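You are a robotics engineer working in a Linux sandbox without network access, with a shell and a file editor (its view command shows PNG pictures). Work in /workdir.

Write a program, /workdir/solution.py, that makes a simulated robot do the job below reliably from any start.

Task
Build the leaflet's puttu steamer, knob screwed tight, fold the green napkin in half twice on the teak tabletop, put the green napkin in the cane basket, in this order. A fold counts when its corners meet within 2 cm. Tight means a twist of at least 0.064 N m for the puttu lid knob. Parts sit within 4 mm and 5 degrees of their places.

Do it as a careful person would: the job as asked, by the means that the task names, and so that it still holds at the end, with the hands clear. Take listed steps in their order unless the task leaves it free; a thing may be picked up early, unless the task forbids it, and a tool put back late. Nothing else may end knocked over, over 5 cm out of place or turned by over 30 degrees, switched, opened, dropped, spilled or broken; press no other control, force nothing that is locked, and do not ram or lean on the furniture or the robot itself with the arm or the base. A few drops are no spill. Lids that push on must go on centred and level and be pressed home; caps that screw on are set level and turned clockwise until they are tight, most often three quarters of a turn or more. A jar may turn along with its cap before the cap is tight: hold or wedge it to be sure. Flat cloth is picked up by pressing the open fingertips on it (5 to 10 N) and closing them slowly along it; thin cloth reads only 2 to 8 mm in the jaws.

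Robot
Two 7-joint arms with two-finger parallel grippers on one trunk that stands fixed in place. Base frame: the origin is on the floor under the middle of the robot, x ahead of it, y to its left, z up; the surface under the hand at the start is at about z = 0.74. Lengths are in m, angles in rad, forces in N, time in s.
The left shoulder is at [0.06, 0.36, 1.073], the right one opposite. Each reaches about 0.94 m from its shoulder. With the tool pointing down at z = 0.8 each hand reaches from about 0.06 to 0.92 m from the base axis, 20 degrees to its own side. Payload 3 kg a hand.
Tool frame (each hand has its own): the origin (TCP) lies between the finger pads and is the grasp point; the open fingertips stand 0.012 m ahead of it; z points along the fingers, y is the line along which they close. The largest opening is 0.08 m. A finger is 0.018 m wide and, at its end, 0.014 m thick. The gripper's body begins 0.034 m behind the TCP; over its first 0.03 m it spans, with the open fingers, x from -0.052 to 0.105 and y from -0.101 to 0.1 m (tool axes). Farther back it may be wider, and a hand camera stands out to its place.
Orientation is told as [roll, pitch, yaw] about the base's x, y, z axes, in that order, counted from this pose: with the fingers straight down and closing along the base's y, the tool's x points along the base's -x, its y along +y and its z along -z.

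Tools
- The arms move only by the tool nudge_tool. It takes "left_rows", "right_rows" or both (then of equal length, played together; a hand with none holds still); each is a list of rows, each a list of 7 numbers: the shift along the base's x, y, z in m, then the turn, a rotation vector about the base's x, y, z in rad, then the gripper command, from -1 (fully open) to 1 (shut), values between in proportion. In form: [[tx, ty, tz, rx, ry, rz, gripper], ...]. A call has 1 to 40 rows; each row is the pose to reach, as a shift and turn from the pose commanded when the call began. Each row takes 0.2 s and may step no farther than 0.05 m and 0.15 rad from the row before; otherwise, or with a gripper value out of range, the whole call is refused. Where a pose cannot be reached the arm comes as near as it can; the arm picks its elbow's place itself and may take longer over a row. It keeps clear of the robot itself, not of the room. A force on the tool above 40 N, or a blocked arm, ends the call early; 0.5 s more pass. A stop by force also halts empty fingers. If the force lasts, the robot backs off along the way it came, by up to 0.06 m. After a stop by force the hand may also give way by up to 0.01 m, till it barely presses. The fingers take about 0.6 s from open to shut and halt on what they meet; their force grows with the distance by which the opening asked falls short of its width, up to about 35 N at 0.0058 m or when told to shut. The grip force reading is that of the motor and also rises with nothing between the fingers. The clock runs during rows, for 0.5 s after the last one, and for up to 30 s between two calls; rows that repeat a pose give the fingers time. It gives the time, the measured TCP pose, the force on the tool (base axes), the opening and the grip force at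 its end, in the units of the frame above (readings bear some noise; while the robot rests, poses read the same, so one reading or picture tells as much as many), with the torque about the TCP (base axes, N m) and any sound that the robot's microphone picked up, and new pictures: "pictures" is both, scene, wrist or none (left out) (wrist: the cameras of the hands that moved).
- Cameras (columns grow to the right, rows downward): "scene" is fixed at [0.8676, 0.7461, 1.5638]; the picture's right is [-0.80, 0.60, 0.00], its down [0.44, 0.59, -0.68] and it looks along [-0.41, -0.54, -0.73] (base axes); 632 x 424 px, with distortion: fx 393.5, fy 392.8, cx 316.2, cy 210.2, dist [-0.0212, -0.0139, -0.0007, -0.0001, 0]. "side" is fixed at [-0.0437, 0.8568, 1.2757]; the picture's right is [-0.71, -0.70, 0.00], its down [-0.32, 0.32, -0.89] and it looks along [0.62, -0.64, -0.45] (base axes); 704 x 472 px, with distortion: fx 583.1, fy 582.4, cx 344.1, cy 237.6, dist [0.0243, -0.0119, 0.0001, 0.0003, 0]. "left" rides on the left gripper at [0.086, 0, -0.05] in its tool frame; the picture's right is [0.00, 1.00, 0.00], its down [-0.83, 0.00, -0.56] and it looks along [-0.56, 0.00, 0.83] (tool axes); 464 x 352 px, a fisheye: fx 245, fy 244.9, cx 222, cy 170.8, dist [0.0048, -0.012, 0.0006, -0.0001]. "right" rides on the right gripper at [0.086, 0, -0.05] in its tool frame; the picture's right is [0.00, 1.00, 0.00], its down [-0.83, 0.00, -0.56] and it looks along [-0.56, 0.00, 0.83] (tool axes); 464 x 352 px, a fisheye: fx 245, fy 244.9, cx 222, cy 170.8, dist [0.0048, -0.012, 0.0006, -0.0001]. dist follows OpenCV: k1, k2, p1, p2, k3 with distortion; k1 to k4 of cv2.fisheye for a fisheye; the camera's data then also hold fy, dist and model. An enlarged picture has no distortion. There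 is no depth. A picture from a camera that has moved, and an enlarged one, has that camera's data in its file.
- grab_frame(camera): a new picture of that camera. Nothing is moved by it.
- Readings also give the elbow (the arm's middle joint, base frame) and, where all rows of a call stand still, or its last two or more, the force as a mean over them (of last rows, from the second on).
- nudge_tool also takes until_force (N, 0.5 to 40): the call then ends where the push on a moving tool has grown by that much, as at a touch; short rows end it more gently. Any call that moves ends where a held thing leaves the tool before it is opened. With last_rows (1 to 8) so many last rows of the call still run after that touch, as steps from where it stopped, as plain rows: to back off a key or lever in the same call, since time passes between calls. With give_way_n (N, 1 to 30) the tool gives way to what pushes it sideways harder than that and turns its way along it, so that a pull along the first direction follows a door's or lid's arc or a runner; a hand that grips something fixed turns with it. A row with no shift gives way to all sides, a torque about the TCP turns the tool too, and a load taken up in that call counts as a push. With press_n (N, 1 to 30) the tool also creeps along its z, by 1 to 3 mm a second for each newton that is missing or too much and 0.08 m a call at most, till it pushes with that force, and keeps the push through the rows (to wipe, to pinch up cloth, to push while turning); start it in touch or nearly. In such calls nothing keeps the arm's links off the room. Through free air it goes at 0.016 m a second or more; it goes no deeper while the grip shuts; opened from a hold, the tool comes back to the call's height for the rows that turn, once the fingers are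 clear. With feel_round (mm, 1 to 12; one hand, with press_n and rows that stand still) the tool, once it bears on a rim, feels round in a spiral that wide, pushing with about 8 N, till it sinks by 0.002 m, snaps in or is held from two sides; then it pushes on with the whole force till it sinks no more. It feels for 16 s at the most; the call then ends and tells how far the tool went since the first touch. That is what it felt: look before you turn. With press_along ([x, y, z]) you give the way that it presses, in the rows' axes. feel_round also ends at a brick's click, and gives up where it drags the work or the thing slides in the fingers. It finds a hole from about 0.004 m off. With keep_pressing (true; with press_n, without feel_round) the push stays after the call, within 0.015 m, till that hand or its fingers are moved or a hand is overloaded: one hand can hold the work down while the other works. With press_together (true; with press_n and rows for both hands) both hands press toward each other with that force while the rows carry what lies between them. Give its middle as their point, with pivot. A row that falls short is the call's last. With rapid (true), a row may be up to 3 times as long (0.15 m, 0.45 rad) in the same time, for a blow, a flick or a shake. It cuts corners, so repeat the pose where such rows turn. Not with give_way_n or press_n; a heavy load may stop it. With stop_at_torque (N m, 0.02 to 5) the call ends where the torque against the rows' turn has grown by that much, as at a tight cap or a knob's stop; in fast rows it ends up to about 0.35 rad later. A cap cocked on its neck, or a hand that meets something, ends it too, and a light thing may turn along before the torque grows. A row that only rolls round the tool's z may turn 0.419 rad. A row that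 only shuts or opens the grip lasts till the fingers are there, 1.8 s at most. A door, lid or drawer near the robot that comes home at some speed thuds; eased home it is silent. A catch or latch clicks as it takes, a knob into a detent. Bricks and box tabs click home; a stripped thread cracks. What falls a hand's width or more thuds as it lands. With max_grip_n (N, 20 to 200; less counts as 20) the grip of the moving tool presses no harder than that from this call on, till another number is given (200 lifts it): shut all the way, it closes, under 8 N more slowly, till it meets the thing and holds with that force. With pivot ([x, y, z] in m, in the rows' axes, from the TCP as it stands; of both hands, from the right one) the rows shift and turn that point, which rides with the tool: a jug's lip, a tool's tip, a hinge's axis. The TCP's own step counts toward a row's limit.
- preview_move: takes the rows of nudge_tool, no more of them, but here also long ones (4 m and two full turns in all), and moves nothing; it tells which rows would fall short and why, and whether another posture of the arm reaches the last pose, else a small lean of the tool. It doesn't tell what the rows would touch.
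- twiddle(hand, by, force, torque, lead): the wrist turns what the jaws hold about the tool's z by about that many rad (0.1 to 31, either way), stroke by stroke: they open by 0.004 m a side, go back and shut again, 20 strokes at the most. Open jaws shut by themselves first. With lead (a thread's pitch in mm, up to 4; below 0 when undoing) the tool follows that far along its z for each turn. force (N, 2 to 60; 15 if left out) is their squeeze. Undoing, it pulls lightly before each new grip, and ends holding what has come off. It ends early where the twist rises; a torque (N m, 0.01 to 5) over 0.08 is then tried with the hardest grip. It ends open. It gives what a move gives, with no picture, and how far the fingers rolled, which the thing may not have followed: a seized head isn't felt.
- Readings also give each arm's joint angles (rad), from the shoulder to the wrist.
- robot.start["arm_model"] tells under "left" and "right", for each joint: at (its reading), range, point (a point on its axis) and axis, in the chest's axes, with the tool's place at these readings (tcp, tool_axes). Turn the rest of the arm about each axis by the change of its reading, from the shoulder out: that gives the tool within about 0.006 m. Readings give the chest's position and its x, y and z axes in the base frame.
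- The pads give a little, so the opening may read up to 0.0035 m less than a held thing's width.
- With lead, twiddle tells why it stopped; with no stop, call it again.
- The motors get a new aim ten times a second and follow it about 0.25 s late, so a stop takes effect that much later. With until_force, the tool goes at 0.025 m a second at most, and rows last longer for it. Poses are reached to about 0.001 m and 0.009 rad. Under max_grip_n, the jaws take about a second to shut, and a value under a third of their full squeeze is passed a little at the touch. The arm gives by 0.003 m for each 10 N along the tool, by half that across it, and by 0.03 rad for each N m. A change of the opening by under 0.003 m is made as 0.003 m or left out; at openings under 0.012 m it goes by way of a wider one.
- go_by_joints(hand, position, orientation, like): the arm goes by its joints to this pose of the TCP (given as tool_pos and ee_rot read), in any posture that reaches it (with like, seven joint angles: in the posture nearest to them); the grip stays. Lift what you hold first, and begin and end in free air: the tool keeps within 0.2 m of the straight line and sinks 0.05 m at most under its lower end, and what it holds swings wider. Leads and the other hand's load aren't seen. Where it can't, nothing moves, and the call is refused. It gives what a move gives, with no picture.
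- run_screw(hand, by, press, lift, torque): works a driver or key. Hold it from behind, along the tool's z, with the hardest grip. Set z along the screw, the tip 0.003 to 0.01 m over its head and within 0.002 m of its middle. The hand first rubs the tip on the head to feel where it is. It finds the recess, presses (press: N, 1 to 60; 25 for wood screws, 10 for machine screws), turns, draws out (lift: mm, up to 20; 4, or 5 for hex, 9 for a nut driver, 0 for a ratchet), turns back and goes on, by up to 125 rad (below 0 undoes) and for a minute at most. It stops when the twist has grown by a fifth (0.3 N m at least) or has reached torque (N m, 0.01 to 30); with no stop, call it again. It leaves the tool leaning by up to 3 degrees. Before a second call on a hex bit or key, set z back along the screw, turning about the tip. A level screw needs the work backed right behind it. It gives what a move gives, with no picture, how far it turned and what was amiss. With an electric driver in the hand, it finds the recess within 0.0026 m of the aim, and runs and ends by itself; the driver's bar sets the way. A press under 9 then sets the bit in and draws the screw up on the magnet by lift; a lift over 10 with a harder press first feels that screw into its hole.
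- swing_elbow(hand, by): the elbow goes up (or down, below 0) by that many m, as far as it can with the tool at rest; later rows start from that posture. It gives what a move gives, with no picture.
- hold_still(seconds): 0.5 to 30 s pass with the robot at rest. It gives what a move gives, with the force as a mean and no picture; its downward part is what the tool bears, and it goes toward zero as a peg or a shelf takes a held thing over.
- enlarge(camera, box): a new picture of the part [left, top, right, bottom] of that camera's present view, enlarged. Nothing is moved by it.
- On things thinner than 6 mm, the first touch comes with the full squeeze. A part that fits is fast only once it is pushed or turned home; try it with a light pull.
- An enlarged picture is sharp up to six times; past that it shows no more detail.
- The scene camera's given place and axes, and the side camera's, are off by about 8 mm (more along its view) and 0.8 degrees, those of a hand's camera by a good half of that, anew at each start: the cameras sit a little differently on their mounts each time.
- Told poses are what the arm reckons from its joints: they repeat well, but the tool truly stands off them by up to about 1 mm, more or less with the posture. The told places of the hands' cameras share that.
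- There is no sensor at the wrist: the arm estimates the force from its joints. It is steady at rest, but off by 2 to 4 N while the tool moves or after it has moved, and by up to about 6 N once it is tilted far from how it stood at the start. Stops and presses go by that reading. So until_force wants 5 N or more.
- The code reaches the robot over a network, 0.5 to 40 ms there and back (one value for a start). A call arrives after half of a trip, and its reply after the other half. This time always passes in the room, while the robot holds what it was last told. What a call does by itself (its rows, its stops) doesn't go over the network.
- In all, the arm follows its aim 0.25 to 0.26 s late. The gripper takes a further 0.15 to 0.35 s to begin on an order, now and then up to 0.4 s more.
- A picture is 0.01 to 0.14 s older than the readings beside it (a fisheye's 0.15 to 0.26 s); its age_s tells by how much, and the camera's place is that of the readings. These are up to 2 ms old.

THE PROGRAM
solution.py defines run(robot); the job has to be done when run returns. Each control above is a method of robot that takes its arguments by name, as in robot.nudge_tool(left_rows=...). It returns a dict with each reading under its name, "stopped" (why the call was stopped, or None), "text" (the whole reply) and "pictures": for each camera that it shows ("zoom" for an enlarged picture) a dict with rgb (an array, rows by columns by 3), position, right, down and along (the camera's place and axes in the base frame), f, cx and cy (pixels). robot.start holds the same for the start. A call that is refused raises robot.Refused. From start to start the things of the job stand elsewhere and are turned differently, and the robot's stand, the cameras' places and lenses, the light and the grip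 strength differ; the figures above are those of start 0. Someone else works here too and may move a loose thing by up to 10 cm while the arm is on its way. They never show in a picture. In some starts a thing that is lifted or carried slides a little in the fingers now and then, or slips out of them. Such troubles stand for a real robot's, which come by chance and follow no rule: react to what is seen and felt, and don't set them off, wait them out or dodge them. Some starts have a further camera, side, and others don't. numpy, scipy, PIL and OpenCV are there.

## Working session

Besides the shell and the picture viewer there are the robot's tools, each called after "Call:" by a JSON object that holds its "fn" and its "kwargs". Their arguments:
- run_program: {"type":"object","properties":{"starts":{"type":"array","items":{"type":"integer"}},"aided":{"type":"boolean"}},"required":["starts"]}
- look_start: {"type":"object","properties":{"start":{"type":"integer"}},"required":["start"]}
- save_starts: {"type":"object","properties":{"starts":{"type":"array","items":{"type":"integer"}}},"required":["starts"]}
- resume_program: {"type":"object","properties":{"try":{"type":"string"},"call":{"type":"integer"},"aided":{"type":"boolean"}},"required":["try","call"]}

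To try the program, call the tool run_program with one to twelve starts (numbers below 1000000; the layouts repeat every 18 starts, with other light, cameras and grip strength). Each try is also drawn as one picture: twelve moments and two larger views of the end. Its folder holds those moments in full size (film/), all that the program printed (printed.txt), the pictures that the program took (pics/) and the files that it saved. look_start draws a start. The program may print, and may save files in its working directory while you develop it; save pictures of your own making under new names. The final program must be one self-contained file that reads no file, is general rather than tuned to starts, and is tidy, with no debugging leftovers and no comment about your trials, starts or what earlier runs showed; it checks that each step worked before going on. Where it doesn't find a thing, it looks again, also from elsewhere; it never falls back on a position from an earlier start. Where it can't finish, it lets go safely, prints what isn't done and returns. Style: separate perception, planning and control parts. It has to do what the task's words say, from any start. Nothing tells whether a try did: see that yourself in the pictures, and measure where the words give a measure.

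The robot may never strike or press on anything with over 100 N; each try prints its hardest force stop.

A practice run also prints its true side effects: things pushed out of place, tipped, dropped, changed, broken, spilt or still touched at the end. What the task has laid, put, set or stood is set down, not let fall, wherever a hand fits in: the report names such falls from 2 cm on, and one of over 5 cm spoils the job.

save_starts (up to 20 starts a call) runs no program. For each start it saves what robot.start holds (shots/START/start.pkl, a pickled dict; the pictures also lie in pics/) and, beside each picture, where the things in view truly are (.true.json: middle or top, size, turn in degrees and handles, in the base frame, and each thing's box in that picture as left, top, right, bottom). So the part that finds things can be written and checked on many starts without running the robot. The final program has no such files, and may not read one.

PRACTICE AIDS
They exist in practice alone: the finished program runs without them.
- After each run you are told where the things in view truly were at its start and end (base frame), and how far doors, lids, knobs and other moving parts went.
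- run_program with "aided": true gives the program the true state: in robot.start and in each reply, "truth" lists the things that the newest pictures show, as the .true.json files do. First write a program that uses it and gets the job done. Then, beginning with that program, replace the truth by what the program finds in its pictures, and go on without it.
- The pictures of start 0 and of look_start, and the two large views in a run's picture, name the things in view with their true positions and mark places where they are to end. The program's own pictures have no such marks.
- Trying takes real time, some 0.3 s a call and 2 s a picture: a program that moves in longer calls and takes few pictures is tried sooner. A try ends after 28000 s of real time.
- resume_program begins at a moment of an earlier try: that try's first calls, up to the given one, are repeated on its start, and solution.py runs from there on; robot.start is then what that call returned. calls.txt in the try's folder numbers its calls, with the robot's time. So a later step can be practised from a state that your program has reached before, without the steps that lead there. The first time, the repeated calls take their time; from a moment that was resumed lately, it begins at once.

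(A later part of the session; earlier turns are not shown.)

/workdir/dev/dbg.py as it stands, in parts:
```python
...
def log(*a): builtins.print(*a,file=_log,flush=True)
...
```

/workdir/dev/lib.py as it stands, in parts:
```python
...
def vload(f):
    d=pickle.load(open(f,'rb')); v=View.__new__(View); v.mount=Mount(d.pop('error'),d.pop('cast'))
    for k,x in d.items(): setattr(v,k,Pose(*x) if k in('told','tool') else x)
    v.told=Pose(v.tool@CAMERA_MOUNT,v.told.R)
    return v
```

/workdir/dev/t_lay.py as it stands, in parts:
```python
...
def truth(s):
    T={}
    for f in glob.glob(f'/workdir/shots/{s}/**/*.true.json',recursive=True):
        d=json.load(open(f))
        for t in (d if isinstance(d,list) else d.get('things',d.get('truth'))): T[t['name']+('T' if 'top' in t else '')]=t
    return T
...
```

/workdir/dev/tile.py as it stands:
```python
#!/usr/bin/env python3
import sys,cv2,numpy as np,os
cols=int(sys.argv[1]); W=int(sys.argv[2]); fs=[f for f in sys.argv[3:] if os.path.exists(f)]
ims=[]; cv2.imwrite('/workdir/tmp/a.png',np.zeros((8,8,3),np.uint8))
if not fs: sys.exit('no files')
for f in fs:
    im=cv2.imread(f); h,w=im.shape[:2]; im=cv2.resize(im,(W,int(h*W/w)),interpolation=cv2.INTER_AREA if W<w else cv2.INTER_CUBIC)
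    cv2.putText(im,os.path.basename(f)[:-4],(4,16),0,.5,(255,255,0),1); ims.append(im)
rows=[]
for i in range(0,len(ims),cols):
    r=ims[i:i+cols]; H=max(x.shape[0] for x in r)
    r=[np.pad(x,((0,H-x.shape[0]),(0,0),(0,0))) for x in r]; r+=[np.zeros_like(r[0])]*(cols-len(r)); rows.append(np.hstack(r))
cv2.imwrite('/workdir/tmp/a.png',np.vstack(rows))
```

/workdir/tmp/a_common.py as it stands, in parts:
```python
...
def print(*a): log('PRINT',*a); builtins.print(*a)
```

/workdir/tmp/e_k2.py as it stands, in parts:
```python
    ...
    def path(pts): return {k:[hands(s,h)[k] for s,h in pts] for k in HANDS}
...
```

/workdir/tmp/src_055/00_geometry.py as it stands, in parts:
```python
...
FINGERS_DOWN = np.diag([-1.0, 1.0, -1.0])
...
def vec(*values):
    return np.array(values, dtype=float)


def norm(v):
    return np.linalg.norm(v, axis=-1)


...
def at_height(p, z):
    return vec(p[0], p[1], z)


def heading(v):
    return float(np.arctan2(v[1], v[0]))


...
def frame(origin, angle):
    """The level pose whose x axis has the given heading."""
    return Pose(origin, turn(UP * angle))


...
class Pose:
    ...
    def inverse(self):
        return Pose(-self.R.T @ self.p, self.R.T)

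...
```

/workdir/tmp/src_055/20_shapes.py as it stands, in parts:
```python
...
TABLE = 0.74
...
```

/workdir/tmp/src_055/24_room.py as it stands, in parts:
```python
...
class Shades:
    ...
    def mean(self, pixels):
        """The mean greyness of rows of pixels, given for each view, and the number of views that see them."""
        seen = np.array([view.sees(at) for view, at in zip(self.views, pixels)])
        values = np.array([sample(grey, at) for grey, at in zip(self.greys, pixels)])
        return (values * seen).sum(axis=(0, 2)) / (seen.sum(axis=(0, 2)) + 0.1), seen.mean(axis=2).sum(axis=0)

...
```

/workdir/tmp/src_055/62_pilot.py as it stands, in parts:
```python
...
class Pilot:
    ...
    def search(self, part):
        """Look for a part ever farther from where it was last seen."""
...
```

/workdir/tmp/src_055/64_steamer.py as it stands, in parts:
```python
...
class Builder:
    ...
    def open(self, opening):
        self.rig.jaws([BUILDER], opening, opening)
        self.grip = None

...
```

```bash
cd /workdir; python3 dev/tile.py 4 480 runs/056_start180/n05.png runs/056_start180/n06.png runs/056_start180/n06_s.png runs/056_start180/n10_s.png runs/056_start184/n09.png runs/056_start184/n09_s.png runs/056_start189/n11.png runs/056_start189/n11_s.png runs/056_start194/n07.png runs/056_start194/n07_s.png runs/056_start194/n08.png runs/056_start194/n08_s.png
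```

```text
(no output)
```

View /workdir/tmp/a.png

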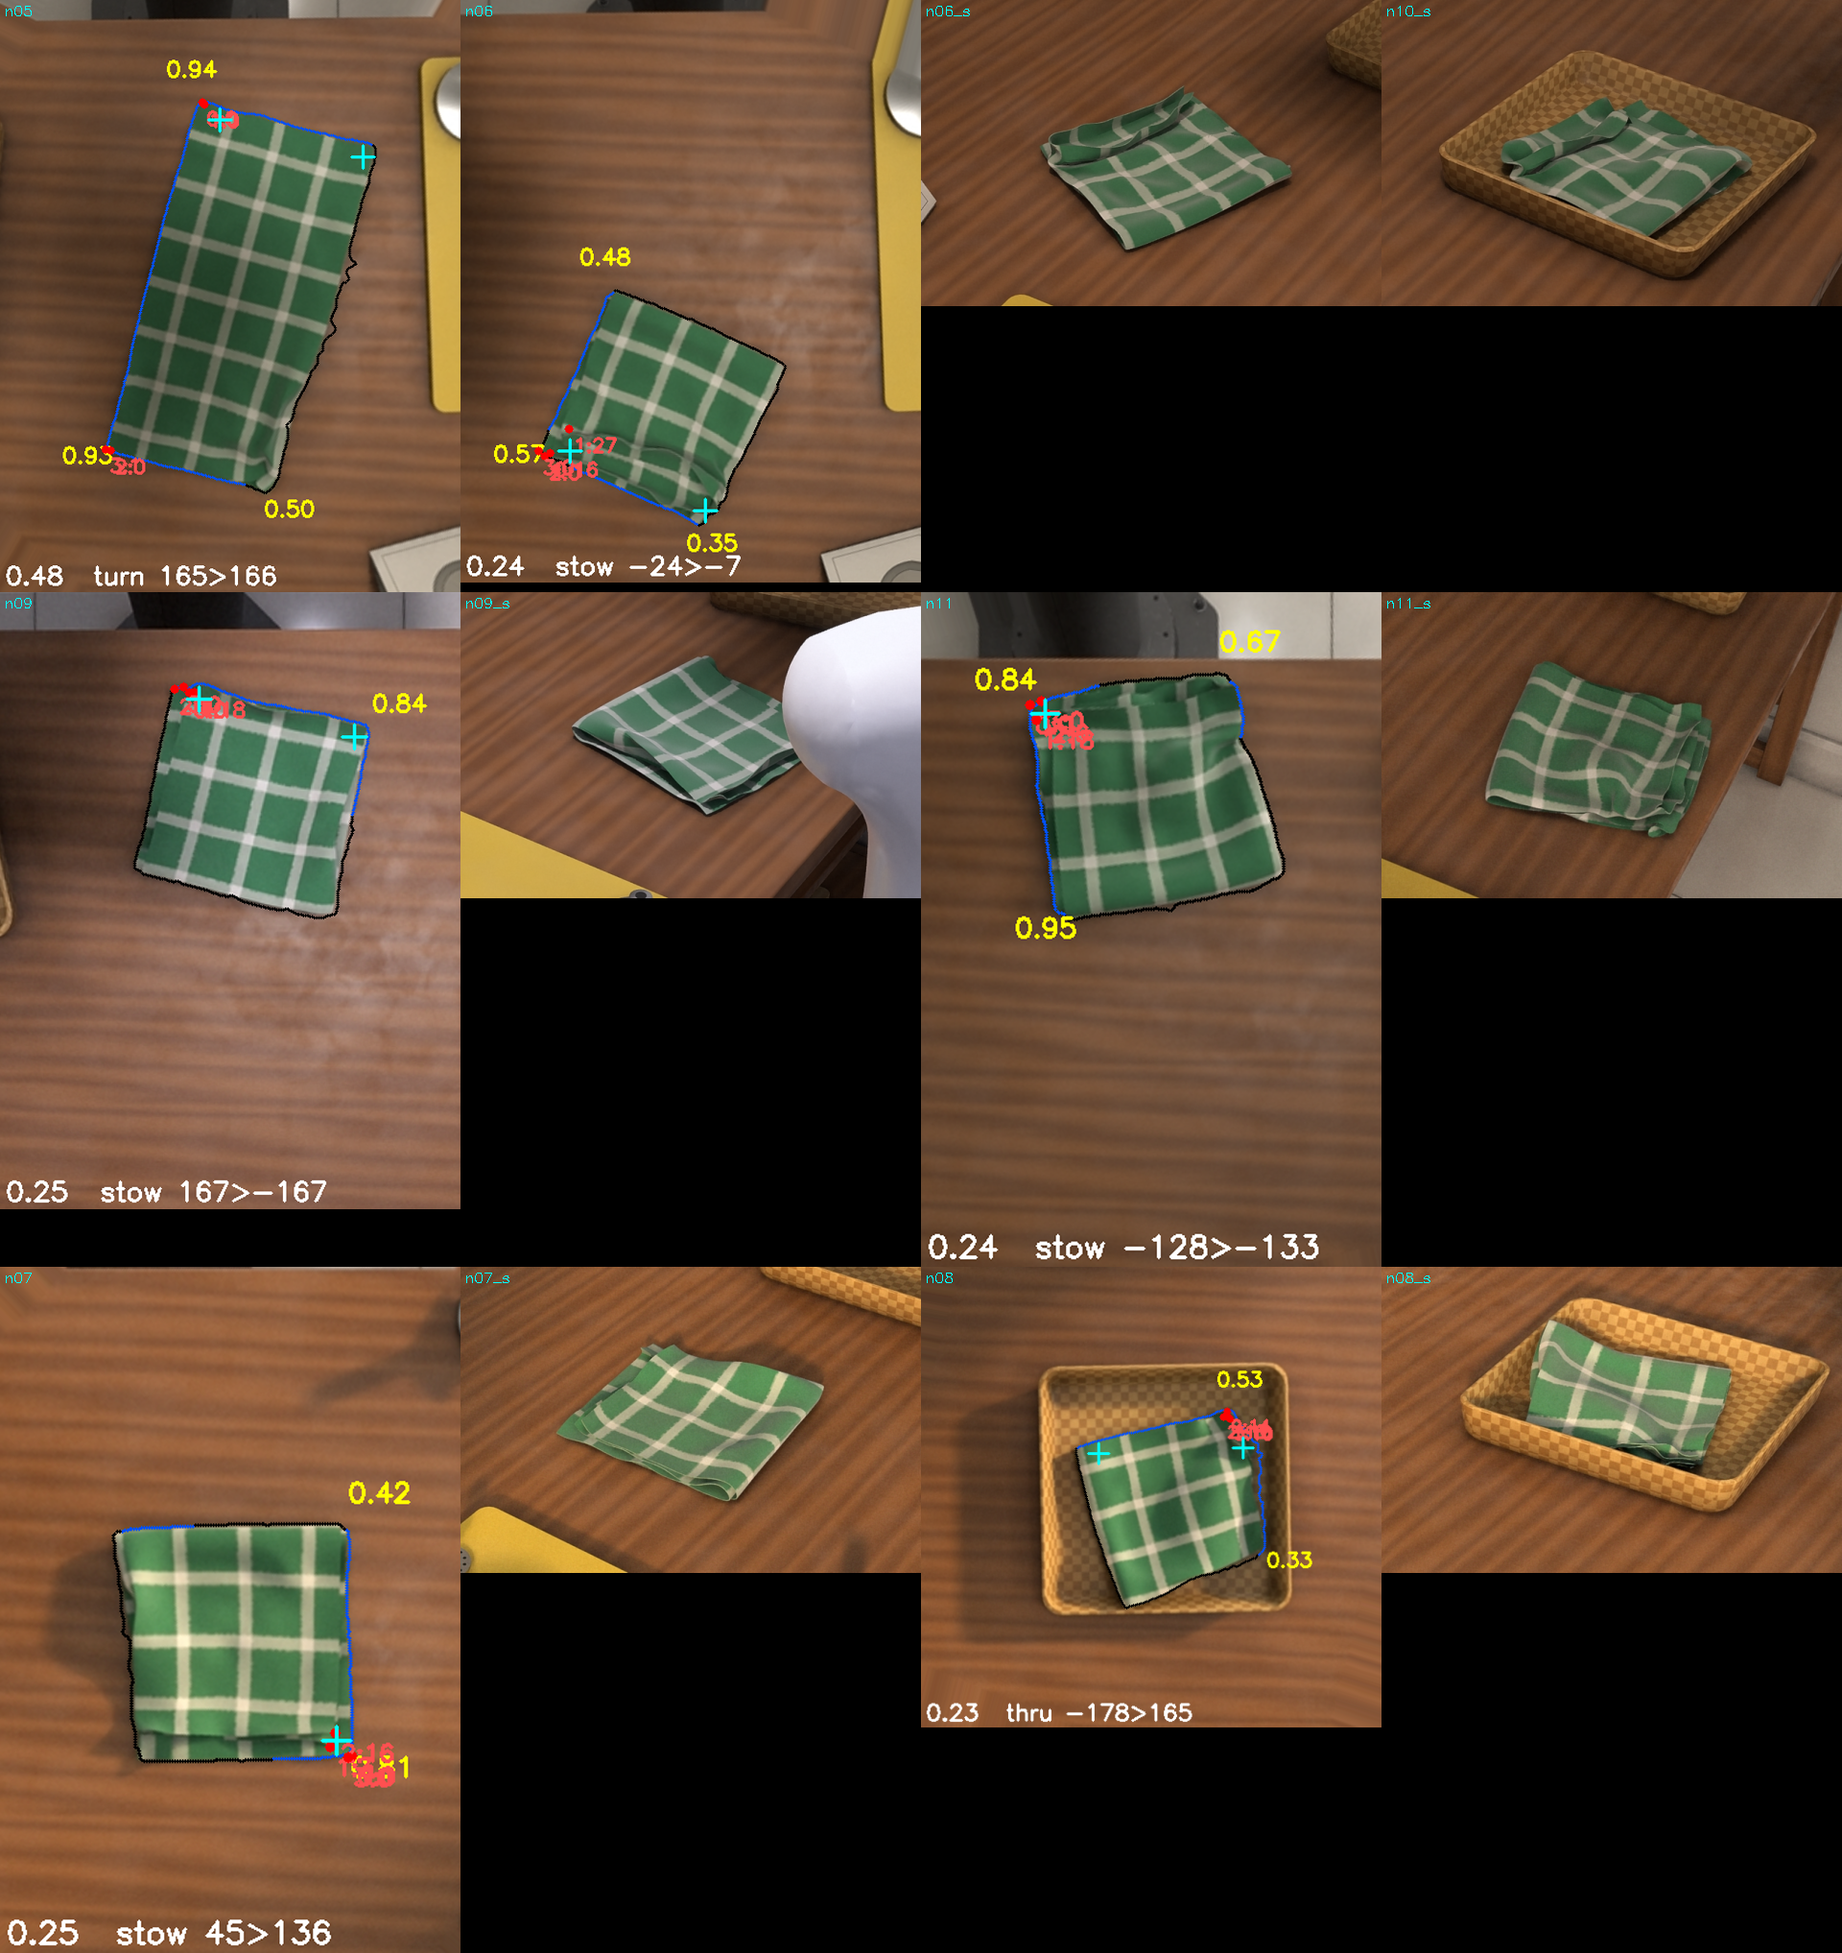

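```bash
cd /workdir; for s in 189 194 184 180 183; do ls runs/056_start$s/pics/*_{left,right}.png | sed 's/.*\///' | tail -n +4 | tr '\n' ' '; echo; done; cat > tmp/wt.py <<'EOF'
import sys,cv2,numpy as np,glob
ims=[]
for a in sys.argv[2:]:
    r,s,n=a.split(':'); f=glob.glob(f'/workdir/runs/{r}_start{s}/pics/{n}_*.png')[0]
    im=cv2.imread(f)
    if im.shape[1]==464: im=im[60:352,90:360]
    im=cv2.resize(im,(378,409),interpolation=cv2.INTER_CUBIC); cv2.putText(im,f'{s} '+f.split('/')[-1][:-4],(3,16),0,.55,(0,255,255),2); ims.append(im)
k=int(sys.argv[1]); ims+=[ims[0]*0]*(-len(ims)%k)
cv2.imwrite('/workdir/tmp/a.png',np.vstack([np.hstack(ims[i:i+k]) for i in range(0,len(ims),k)]))
EOF
python3 tmp/wt.py 4 056:181:232 056:181:233 056:181:253 056:181:254 056:181:277 056:181:278 056:181:303 056:181:304
```

```text
010_left.png 251_left.png 252_right.png 272_left.png 273_right.png 298_right.png 319_right.png 341_right.png 362_right.png 
009_left.png 180_left.png 181_right.png 203_left.png 204_right.png 228_left.png 
010_left.png 222_left.png 223_right.png 244_left.png 245_right.png 288_left.png 289_right.png 313_left.png 314_right.png 338_left.png 339_right.png 362_left.png 363_right.png 387_left.png 388_right.png 
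010_left.png 175_left.png 176_right.png 206_left.png 207_right.png 233_left.png 234_right.png 258_left.png 259_right.png 282_left.png 283_right.png 
010_left.png 217_left.png 218_right.png 242_left.png 243_right.png 267_right.png 
```

View /workdir/tmp/a.png

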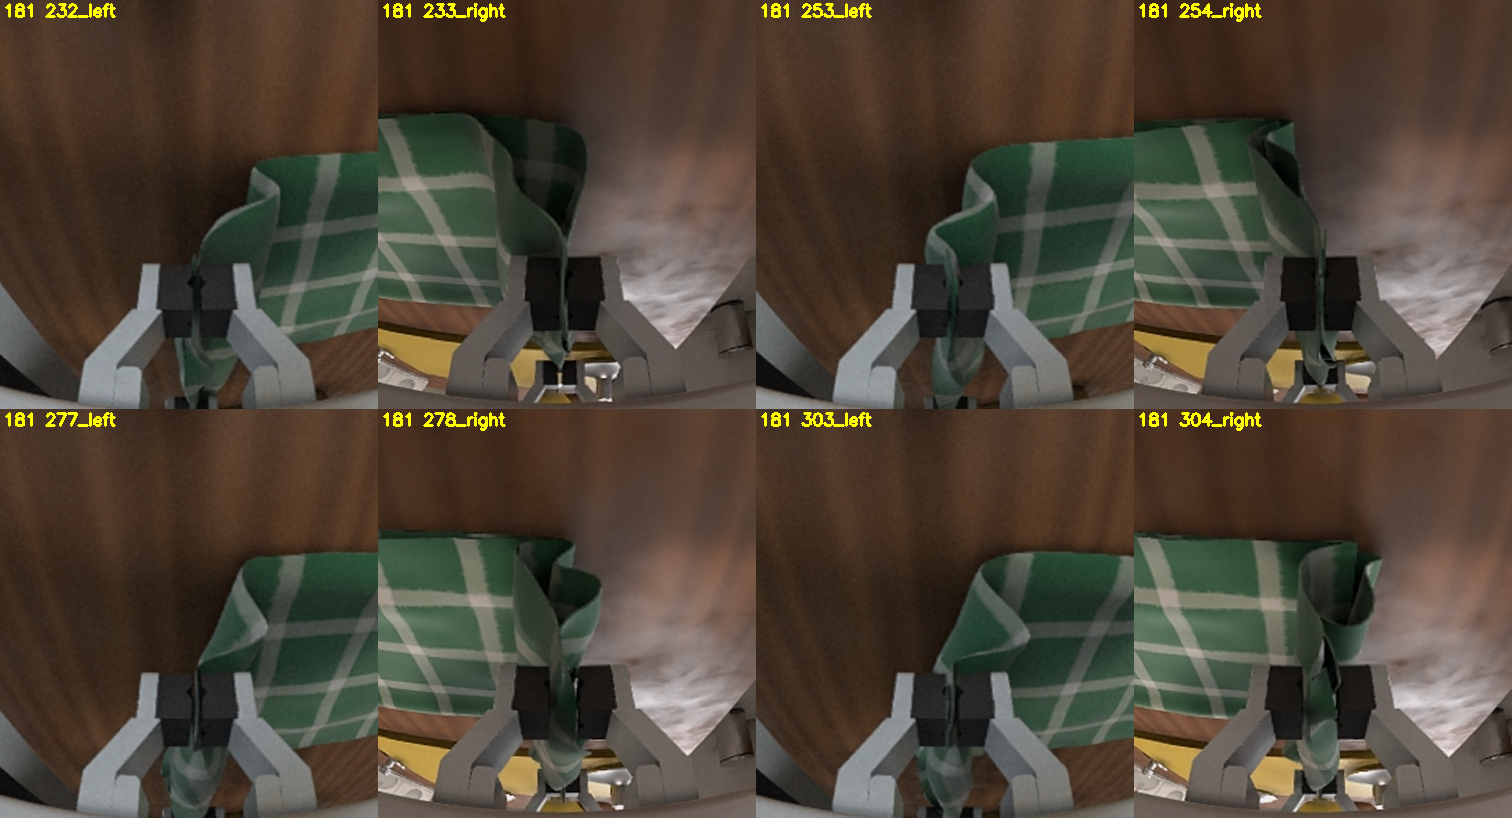

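```bash
cd /workdir; sed -i 's/(378,409)/(300,325)/' tmp/wt.py; python3 tmp/wt.py 6 056:189:252 056:194:180 056:184:223 056:183:218 056:183:242 056:183:243 056:180:206 056:180:207 056:180:282 056:180:283 056:184:288 056:184:289 056:189:298 056:189:319 056:189:362 056:194:228 056:184:338 056:184:339
```

```text
(no output)
```

View /workdir/tmp/a.png

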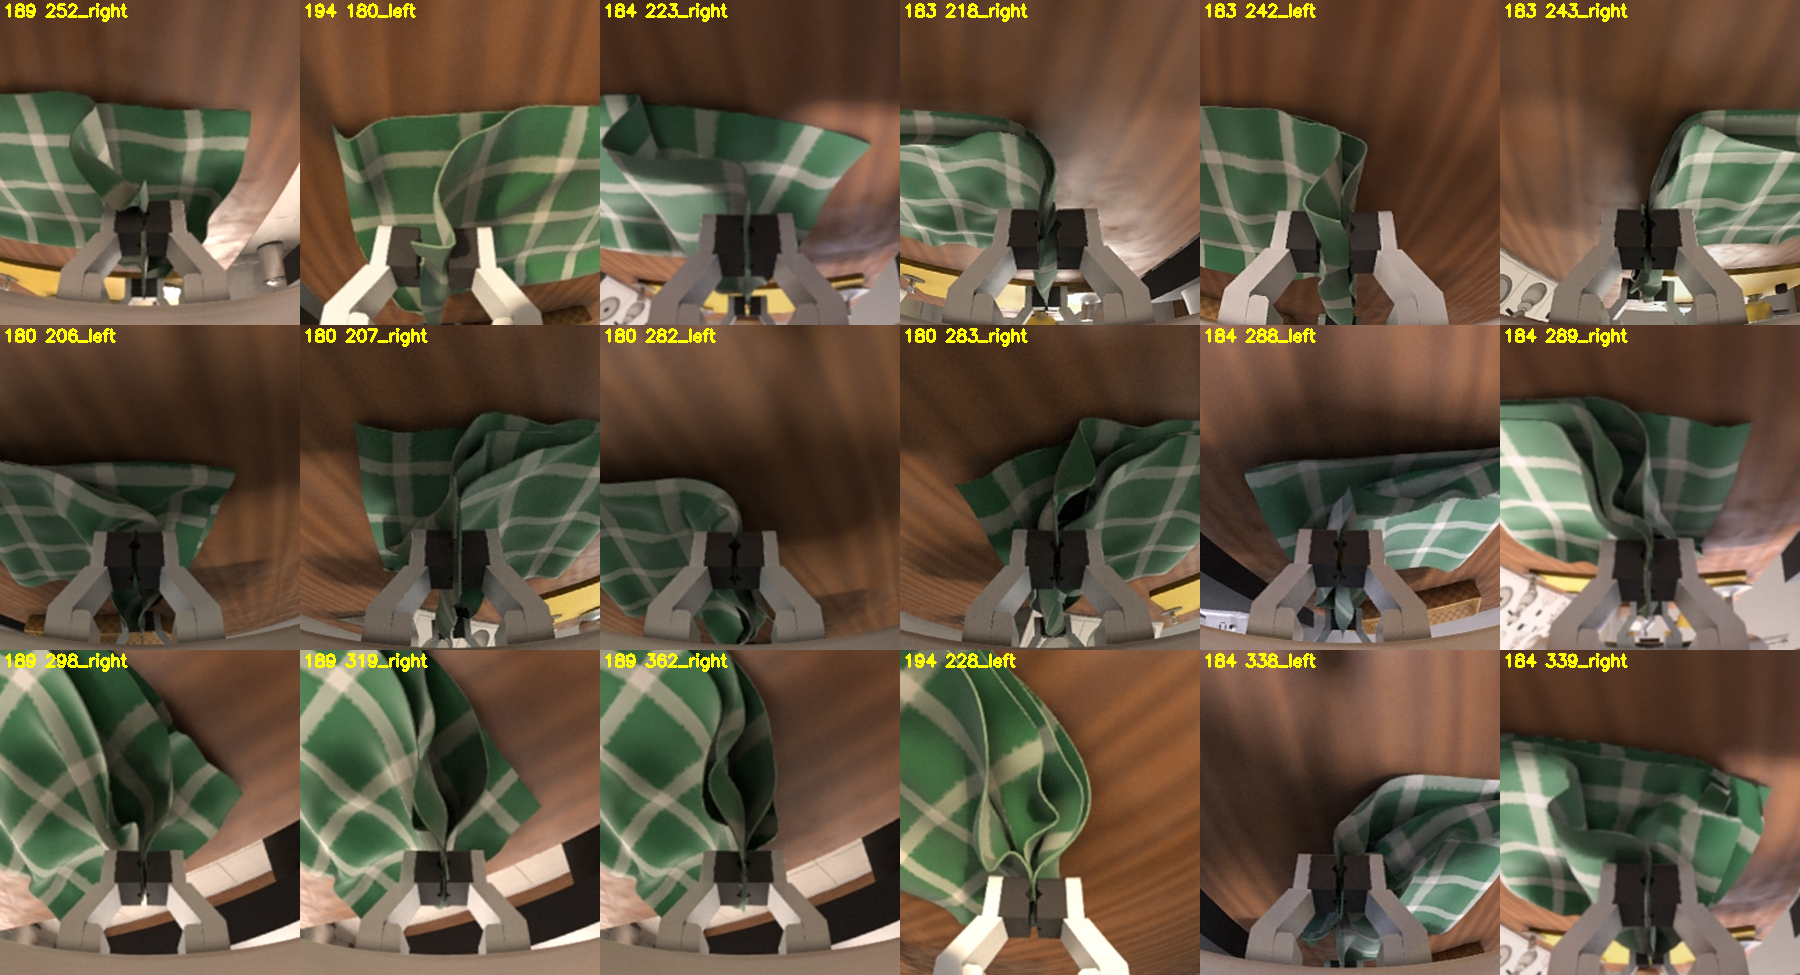

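```bash
cd /workdir; cat > tmp/cop.py <<'EOF'
import re,sys,numpy as np,ast
from scipy.spatial.transform import Rotation as Ro
run=sys.argv[1]
for s in sys.argv[2:]:
    L=open(f'/workdir/runs/{run}_start{s}/trace.txt').read().split('\n')
    def rd(l): return {m[0]:[np.array(ast.literal_eval(x)) for x in m[1:]] for m in re.findall(r' ([lr]) p (\[.*?\]) r (\[.*?\]) w (\S+) gf \S+ F (\[.*?\]) T (\[.*?\])',l)}
    for i,l in enumerate(L):
        if 'work_jaws<pinch' in l and re.search(r"_rows': (9|10)",l) and 'work_jaws<pinch' not in L[i-1]:
            j=i-1
            while 'bear_down' in L[j]: j-=1
            a,b,c=rd(L[j]),rd(L[i-1]),rd(l); out=[]
            for h in b:
                R=Ro.from_euler('xyz',b[h][1]).as_matrix()@np.diag([-1,1,-1]); y=R[:,1]*(-np.sign(R[2,1]))  # toward lower finger
                dF=b[h][3]-a[h][3]; dT=b[h][4]-a[h][4]; cop=np.cross([0,0,1],dT)@y/dF[2]
                out.append('%s xy %.2f %.2f z %.1f dip %.3f F %.1f cop %+.0f endF %.0f w %.1f'%(h,*b[h][0][:2],1000*(b[h][0][2]-.74),-y[2],dF[2],1000*cop,c[h][3][2]-a[h][3][2],1000*c[h][2]))
            print(s,l.split()[0],' | '.join(out),'STOP' if 'stopped' in l else '')
EOF
python3 tmp/cop.py 056 180 181 183 184 186 189 193 194 | cut -c1-170
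```

```text
180 #140 l xy 0.42 0.17 z 13.4 dip 0.035 F 6.0 cop +41 endF 0 w 31.5 | r xy 0.38 0.03 z 14.5 dip 0.037 F 5.4 cop +52 endF 0 w 31.4 STOP
180 #167 l xy 0.76 0.07 z 14.5 dip 0.035 F 6.9 cop +47 endF 6 w 2.0 | r xy 0.71 -0.06 z 15.1 dip 0.040 F 6.1 cop -45 endF 8 w 7.3 
180 #195 l xy 0.76 0.05 z 14.9 dip 0.038 F 7.3 cop -26 endF 10 w 2.1 | r xy 0.71 -0.07 z 14.6 dip 0.040 F 7.0 cop +9 endF 6 w 2.2 
180 #219 l xy 0.77 0.06 z 14.9 dip 0.041 F 5.4 cop +5 endF 7 w 1.6 | r xy 0.70 -0.07 z 14.6 dip 0.039 F 5.7 cop -20 endF 7 w 1.9 
180 #241 l xy 0.77 0.06 z 14.1 dip 0.042 F 6.8 cop +11 endF 7 w 4.3 | r xy 0.69 -0.07 z 14.8 dip 0.040 F 6.0 cop +2 endF 5 w 3.9 
181 #195 l xy 0.41 0.31 z 13.5 dip 0.035 F 6.6 cop +58 endF 1 w 2.4 | r xy 0.40 0.17 z 14.5 dip 0.034 F 5.9 cop +60 endF 9 w 2.1 
181 #214 l xy 0.42 0.31 z 13.5 dip 0.037 F 7.1 cop +60 endF -1 w 31.8 | r xy 0.41 0.17 z 14.6 dip 0.035 F 5.8 cop +49 endF 0 w 29.0 STOP
181 #235 l xy 0.43 0.31 z 13.2 dip 0.030 F 6.9 cop +59 endF -1 w 29.0 | r xy 0.42 0.17 z 14.8 dip 0.040 F 6.6 cop +20 endF 2 w 28.7 STOP
181 #259 l xy 0.43 0.31 z 13.2 dip 0.030 F 7.7 cop +32 endF 9 w 24.5 | r xy 0.42 0.17 z 14.7 dip 0.040 F 5.4 cop -21 endF 1 w 24.8 STOP
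183 #179 l xy 0.39 0.11 z 13.5 dip 0.037 F 5.9 cop +29 endF 9 w 2.4 | r xy 0.40 -0.02 z 14.7 dip 0.040 F 6.1 cop +24 endF 5 w 6.6 
183 #202 l xy 0.71 0.15 z 13.5 dip 0.035 F 5.5 cop +61 endF 7 w 11.2 | r xy 0.73 0.02 z 14.7 dip 0.035 F 5.3 cop +50 endF 5 w 2.6 
183 #229 r xy 0.38 0.13 z 13.5 dip 0.033 F 8.1 cop +32 endF 7 w 2.6 
184 #184 l xy 0.35 0.18 z 13.9 dip 0.039 F 7.0 cop +30 endF -1 w 32.1 | r xy 0.32 0.03 z 14.7 dip 0.033 F 7.2 cop +47 endF 1 w 31.8 STOP
184 #208 l xy 0.66 0.10 z 13.8 dip 0.037 F 5.6 cop +58 endF 7 w 4.2 | r xy 0.63 -0.03 z 14.5 dip 0.033 F 5.8 cop +26 endF 7 w 2.4 
184 #248 l xy 0.33 0.18 z 15.3 dip 0.034 F 6.9 cop +41 endF 0 w 13.5 | r xy 0.30 0.03 z 16.2 dip 0.045 F 5.3 cop -18 endF 3 w 12.6 STOP
184 #272 l xy 0.33 0.17 z 14.1 dip 0.040 F 8.2 cop -13 endF 2 w 31.2 | r xy 0.31 0.03 z 15.3 dip 0.042 F 6.0 cop -35 endF 1 w 32.1 STOP
184 #295 l xy 0.34 0.18 z 14.1 dip 0.038 F 8.4 cop +0 endF 8 w 31.8 | r xy 0.31 0.04 z 15.6 dip 0.043 F 5.5 cop -47 endF 0 w 28.5 STOP
184 #318 l xy 0.34 0.18 z 13.9 dip 0.038 F 10.0 cop +14 endF 1 w 32.1 | r xy 0.30 0.04 z 15.5 dip 0.044 F 5.7 cop -17 endF 2 w 24.6 STOP
184 #342 l xy 0.34 0.18 z 14.0 dip 0.040 F 7.5 cop +49 endF 6 w 27.6 | r xy 0.31 0.04 z 15.3 dip 0.048 F 7.8 cop -26 endF 2 w 21.6 STOP
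186 #365 l xy 0.76 0.03 z 13.5 dip 0.040 F 6.8 cop +34 endF 3 w 3.4 | r xy 0.71 -0.11 z 13.9 dip 0.037 F 7.0 cop +10 endF 4 w 5.8 
186 #388 r xy 0.42 -0.00 z 13.3 dip 0.037 F 5.7 cop +33 endF 6 w 1.9 
186 #409 r xy 0.43 0.00 z 13.3 dip 0.035 F 6.8 cop +24 endF 6 w 2.4 
189 #211 l xy 0.40 0.18 z 14.1 dip 0.037 F 9.1 cop +19 endF 2 w 25.3 | r xy 0.39 0.05 z 14.6 dip 0.039 F 5.8 cop +53 endF -1 w 26.0 STOP
189 #232 l xy 0.71 0.19 z 14.7 dip 0.033 F 6.5 cop +34 endF 5 w 1.9 | r xy 0.72 0.06 z 14.4 dip 0.035 F 6.4 cop -6 endF 5 w 4.0 
189 #256 r xy 0.38 0.03 z 13.9 dip 0.040 F 5.5 cop -24 endF 9 w 4.0 
189 #276 r xy 0.39 0.03 z 13.8 dip 0.040 F 7.8 cop +17 endF 8 w 2.5 
189 #297 r xy 0.39 0.03 z 13.7 dip 0.039 F 6.4 cop +51 endF 8 w 2.5 
189 #317 r xy 0.38 0.03 z 14.1 dip 0.042 F 5.7 cop +38 endF 6 w 2.9 
193 #302 l xy 0.39 0.16 z 13.9 dip 0.039 F 6.6 cop +36 endF 9 w 25.3 | r xy 0.36 0.03 z 14.6 dip 0.031 F 6.7 cop +67 endF 5 w 27.2 STOP
194 #144 l xy 0.44 0.28 z 13.7 dip 0.037 F 6.8 cop +44 endF 3 w 10.4 | r xy 0.44 0.15 z 14.0 dip 0.029 F 6.7 cop -9 endF 3 w 2.0 STOP
194 #166 l xy 0.44 0.27 z 13.4 dip 0.031 F 8.6 cop +33 endF 1 w 37.2 | r xy 0.44 0.15 z 14.6 dip 0.037 F 6.0 cop +8 endF 3 w 31.9 STOP
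194 #192 l xy 0.71 0.30 z 13.9 dip 0.038 F 5.3 cop -37 endF 6 w 2.7 
```

```bash
cd /workdir; cat > tmp/d2.py <<'EOF'
exec(open('/workdir/dev/lib.py').read())
import re,ast
def tool(s,n):
    l=[l for l in open(f'/workdir/runs/056_start{s}/trace.txt') if l.startswith(f'#{n} ')][0]
    return {m[0]:Pose(np.array(ast.literal_eval(m[1])),Rotation.from_euler('xyz',ast.literal_eval(m[2])).as_matrix()@FINGERS_DOWN) for m in re.findall(r' ([lr]) p (\[.*?\]) r (\[.*?\])',l)}
for s,seq in {189:[(11,255),(12,275),(13,296),(14,316)],194:[(7,191),(5,143),(6,165)],183:[(9,228),(8,201)],186:[(14,387)],184:[(7,183),(8,207)]}.items():
    for n,k in seq:
        c0,c1=(np.array(vload(f'/workdir/runs/056_start{s}/n{m:02d}.vw').truth['green napkin']['own_corners']) for m in (n,n+1))
        for h,T in tool(s,k).items():
            y=T.R[:,1]*(-np.sign(T.R[2,1])); F=frame(at_height(T.p,TABLE),heading(y))
            a,b=F.inverse()@c0,F.inverse()@c1; near=norm(a)<.07
            if near.any(): print(s,n,h,'before',np.round(1000*a[near]).astype(int).tolist(),'after',np.round(1000*b[near]).astype(int).tolist())
EOF
python3 tmp/d2.py
```

```text
189 11 r before [[13, 1, 1], [2, 7, 19], [-1, -2, 7], [8, -7, 1]] after [[7, 0, 1], [-4, 4, 14], [-9, 0, 15], [2, -6, 1]]
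189 12 r before [[12, -2, 1], [1, 3, 14], [-5, -1, 15], [7, -8, 1]] after [[8, -6, 1], [6, 4, 18], [1, 0, 15], [8, -8, 1]]
189 13 r before [[6, -8, 1], [4, 2, 18], [-2, -2, 15], [5, -11, 1]] after [[10, -6, 1], [-1, 4, 22], [-3, -2, 22], [6, -13, 1]]
189 14 r before [[7, -1, 1], [-5, 9, 22], [-7, 3, 22], [3, -8, 1]] after [[241, 272, 6], [238, 286, 20], [231, 276, 21], [213, 270, 5]]
194 7 l before [[16, 0, 1], [-1, -7, 4], [-6, 3, 17], [15, -3, 1]] after [[-409, -134, 15], [-404, -138, 17], [-408, -141, 19], [-401, -138, 11]]
194 5 l before [[7, -26, 6], [12, -21, 1]] after [[7, -16, 13], [7, -18, 1]]
194 6 l before [[9, -20, 13], [9, -22, 1]] after [[-269, -15, 4], [-258, -19, 17]]
183 9 r before [[-2, -10, 12], [16, 2, 1], [8, -1, 1]] after [[-285, 194, 22], [-284, 213, 7], [-284, 215, 6]]
183 8 l before [[12, 21, 5], [10, 15, 1]] after [[-324, 24, 12], [-216, -100, 9]]
186 14 r before [[-5, 14, 8], [10, -3, 1], [11, -1, 15]] after [[-11, 13, 11], [1, -1, 3], [-1, -3, 24]]
184 7 r before [[10, 17, 1], [10, 18, 9]] after [[21, 8, 4], [8, 19, 10]]
184 8 r before [[-2, -1, 1], [5, -23, 13]] after [[-341, -9, 19], [-340, -27, 9]]
```

```bash
cd /workdir; cat > tmp/d3.py <<'EOF'
exec(open('/workdir/dev/lib.py').read())
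import re
run=sys.argv[1]
for d in sorted(glob.glob(f'/workdir/runs/{run}_start*')):
    L=open(d+'/log.txt').read().split('\n'); n=None
    for l in L:
        if l.startswith('LOOK'): n=int(l.split()[1][1:])
        m=re.match(r' PLAN (fold|turn) span (\S+) (\S+)>(\S+) \[(\S+), (\S+)\]',l)
        if m and os.path.exists(f'{d}/n{n+1:02d}.vw'):
            T0,T=(vload(f'{d}/n{k:02d}.vw').truth for k in (n,n+1)); X0=T['teak tabletopT']['top'][0]-.39
            F=frame(vec(X0+int(m[5])/1000,int(m[6])/1000,TABLE+.001),np.radians(float(m[4]))); c=F.inverse()@np.array(T['green napkin']['own_corners']); c0=np.array(T0['green napkin']['own_corners'])
            lead=(c0-c0.mean(0))@vec(np.cos(np.radians(float(m[3]))),np.sin(np.radians(float(m[3]))),0)>0
            if m[1]=='turn' and np.ptp(c[:,0])>.25: continue
            o=np.lexsort((lead,np.sign(c[:,1]))) if m[1]=='fold' else np.argsort(lead)
            print(d[-3:],n,m[1],' '.join('%d%s(%d,%d,%d)'%(i,('BT' if m[1]=='turn' else 'TB')[int(lead[i])],*np.round(1000*c[i])) for i in o))
EOF
python3 tmp/d3.py 056; python3 dev/tile.py 4 440 runs/056_start181/n08.png runs/056_start181/n09.png runs/056_start184/n07.png runs/056_start189/n09.png runs/056_start181/n05.png runs/056_start181/n09_s.png runs/056_start184/n07_s.png runs/056_start189/n09_s.png
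```

```text
180 4 fold 3T(-151,-168,1) 2B(-146,-167,0) 0T(-147,182,0) 1B(-145,181,0)
180 5 turn 2B(-54,104,0) 3B(-50,111,0) 0T(-50,100,16) 1T(-23,88,27)
181 8 fold 0T(-143,-173,7) 1B(-160,-163,0) 3T(-147,180,0) 2B(-141,193,0)
183 6 fold 1T(-147,-179,0) 2B(-141,-184,0) 0T(-146,171,4) 3B(-141,168,0)
183 8 turn 1B(-71,95,0) 2B(-64,92,0) 0T(-50,90,11) 3T(58,-33,8)
184 6 fold 2T(-147,-172,13) 1B(-129,-161,0) 3T(-159,178,8) 0B(-158,177,0)
184 8 turn 0B(-42,-84,0) 3B(-46,-90,0) 1T(-44,-79,18) 2T(-41,-97,8)
186 12 fold 0T(-157,-165,9) 1B(-132,-175,2) 3T(-140,175,22) 2B(-143,182,0)
186 13 turn 2B(-51,-95,0) 3B(-51,-97,14) 0T(-29,-95,7) 1T(98,47,29)
189 8 fold 1T(-142,-157,0) 2B(-141,-172,0) 0T(-144,185,1) 3B(-139,180,0)
189 10 turn 0B(-46,-95,0) 3B(-50,-86,0) 1T(-34,-90,18) 2T(-40,-82,6)
193 12 fold 1T(-121,-165,12) 0B(-139,-186,0) 2T(-142,163,18) 3B(-122,138,0)
194 4 fold 1T(-149,-178,5) 2B(-144,-183,0) 0T(-145,172,1) 3B(-142,172,0)
194 6 turn 0B(-46,-97,0) 3B(-47,-94,0) 1T(-39,-80,3) 2T(-28,-84,16)
```

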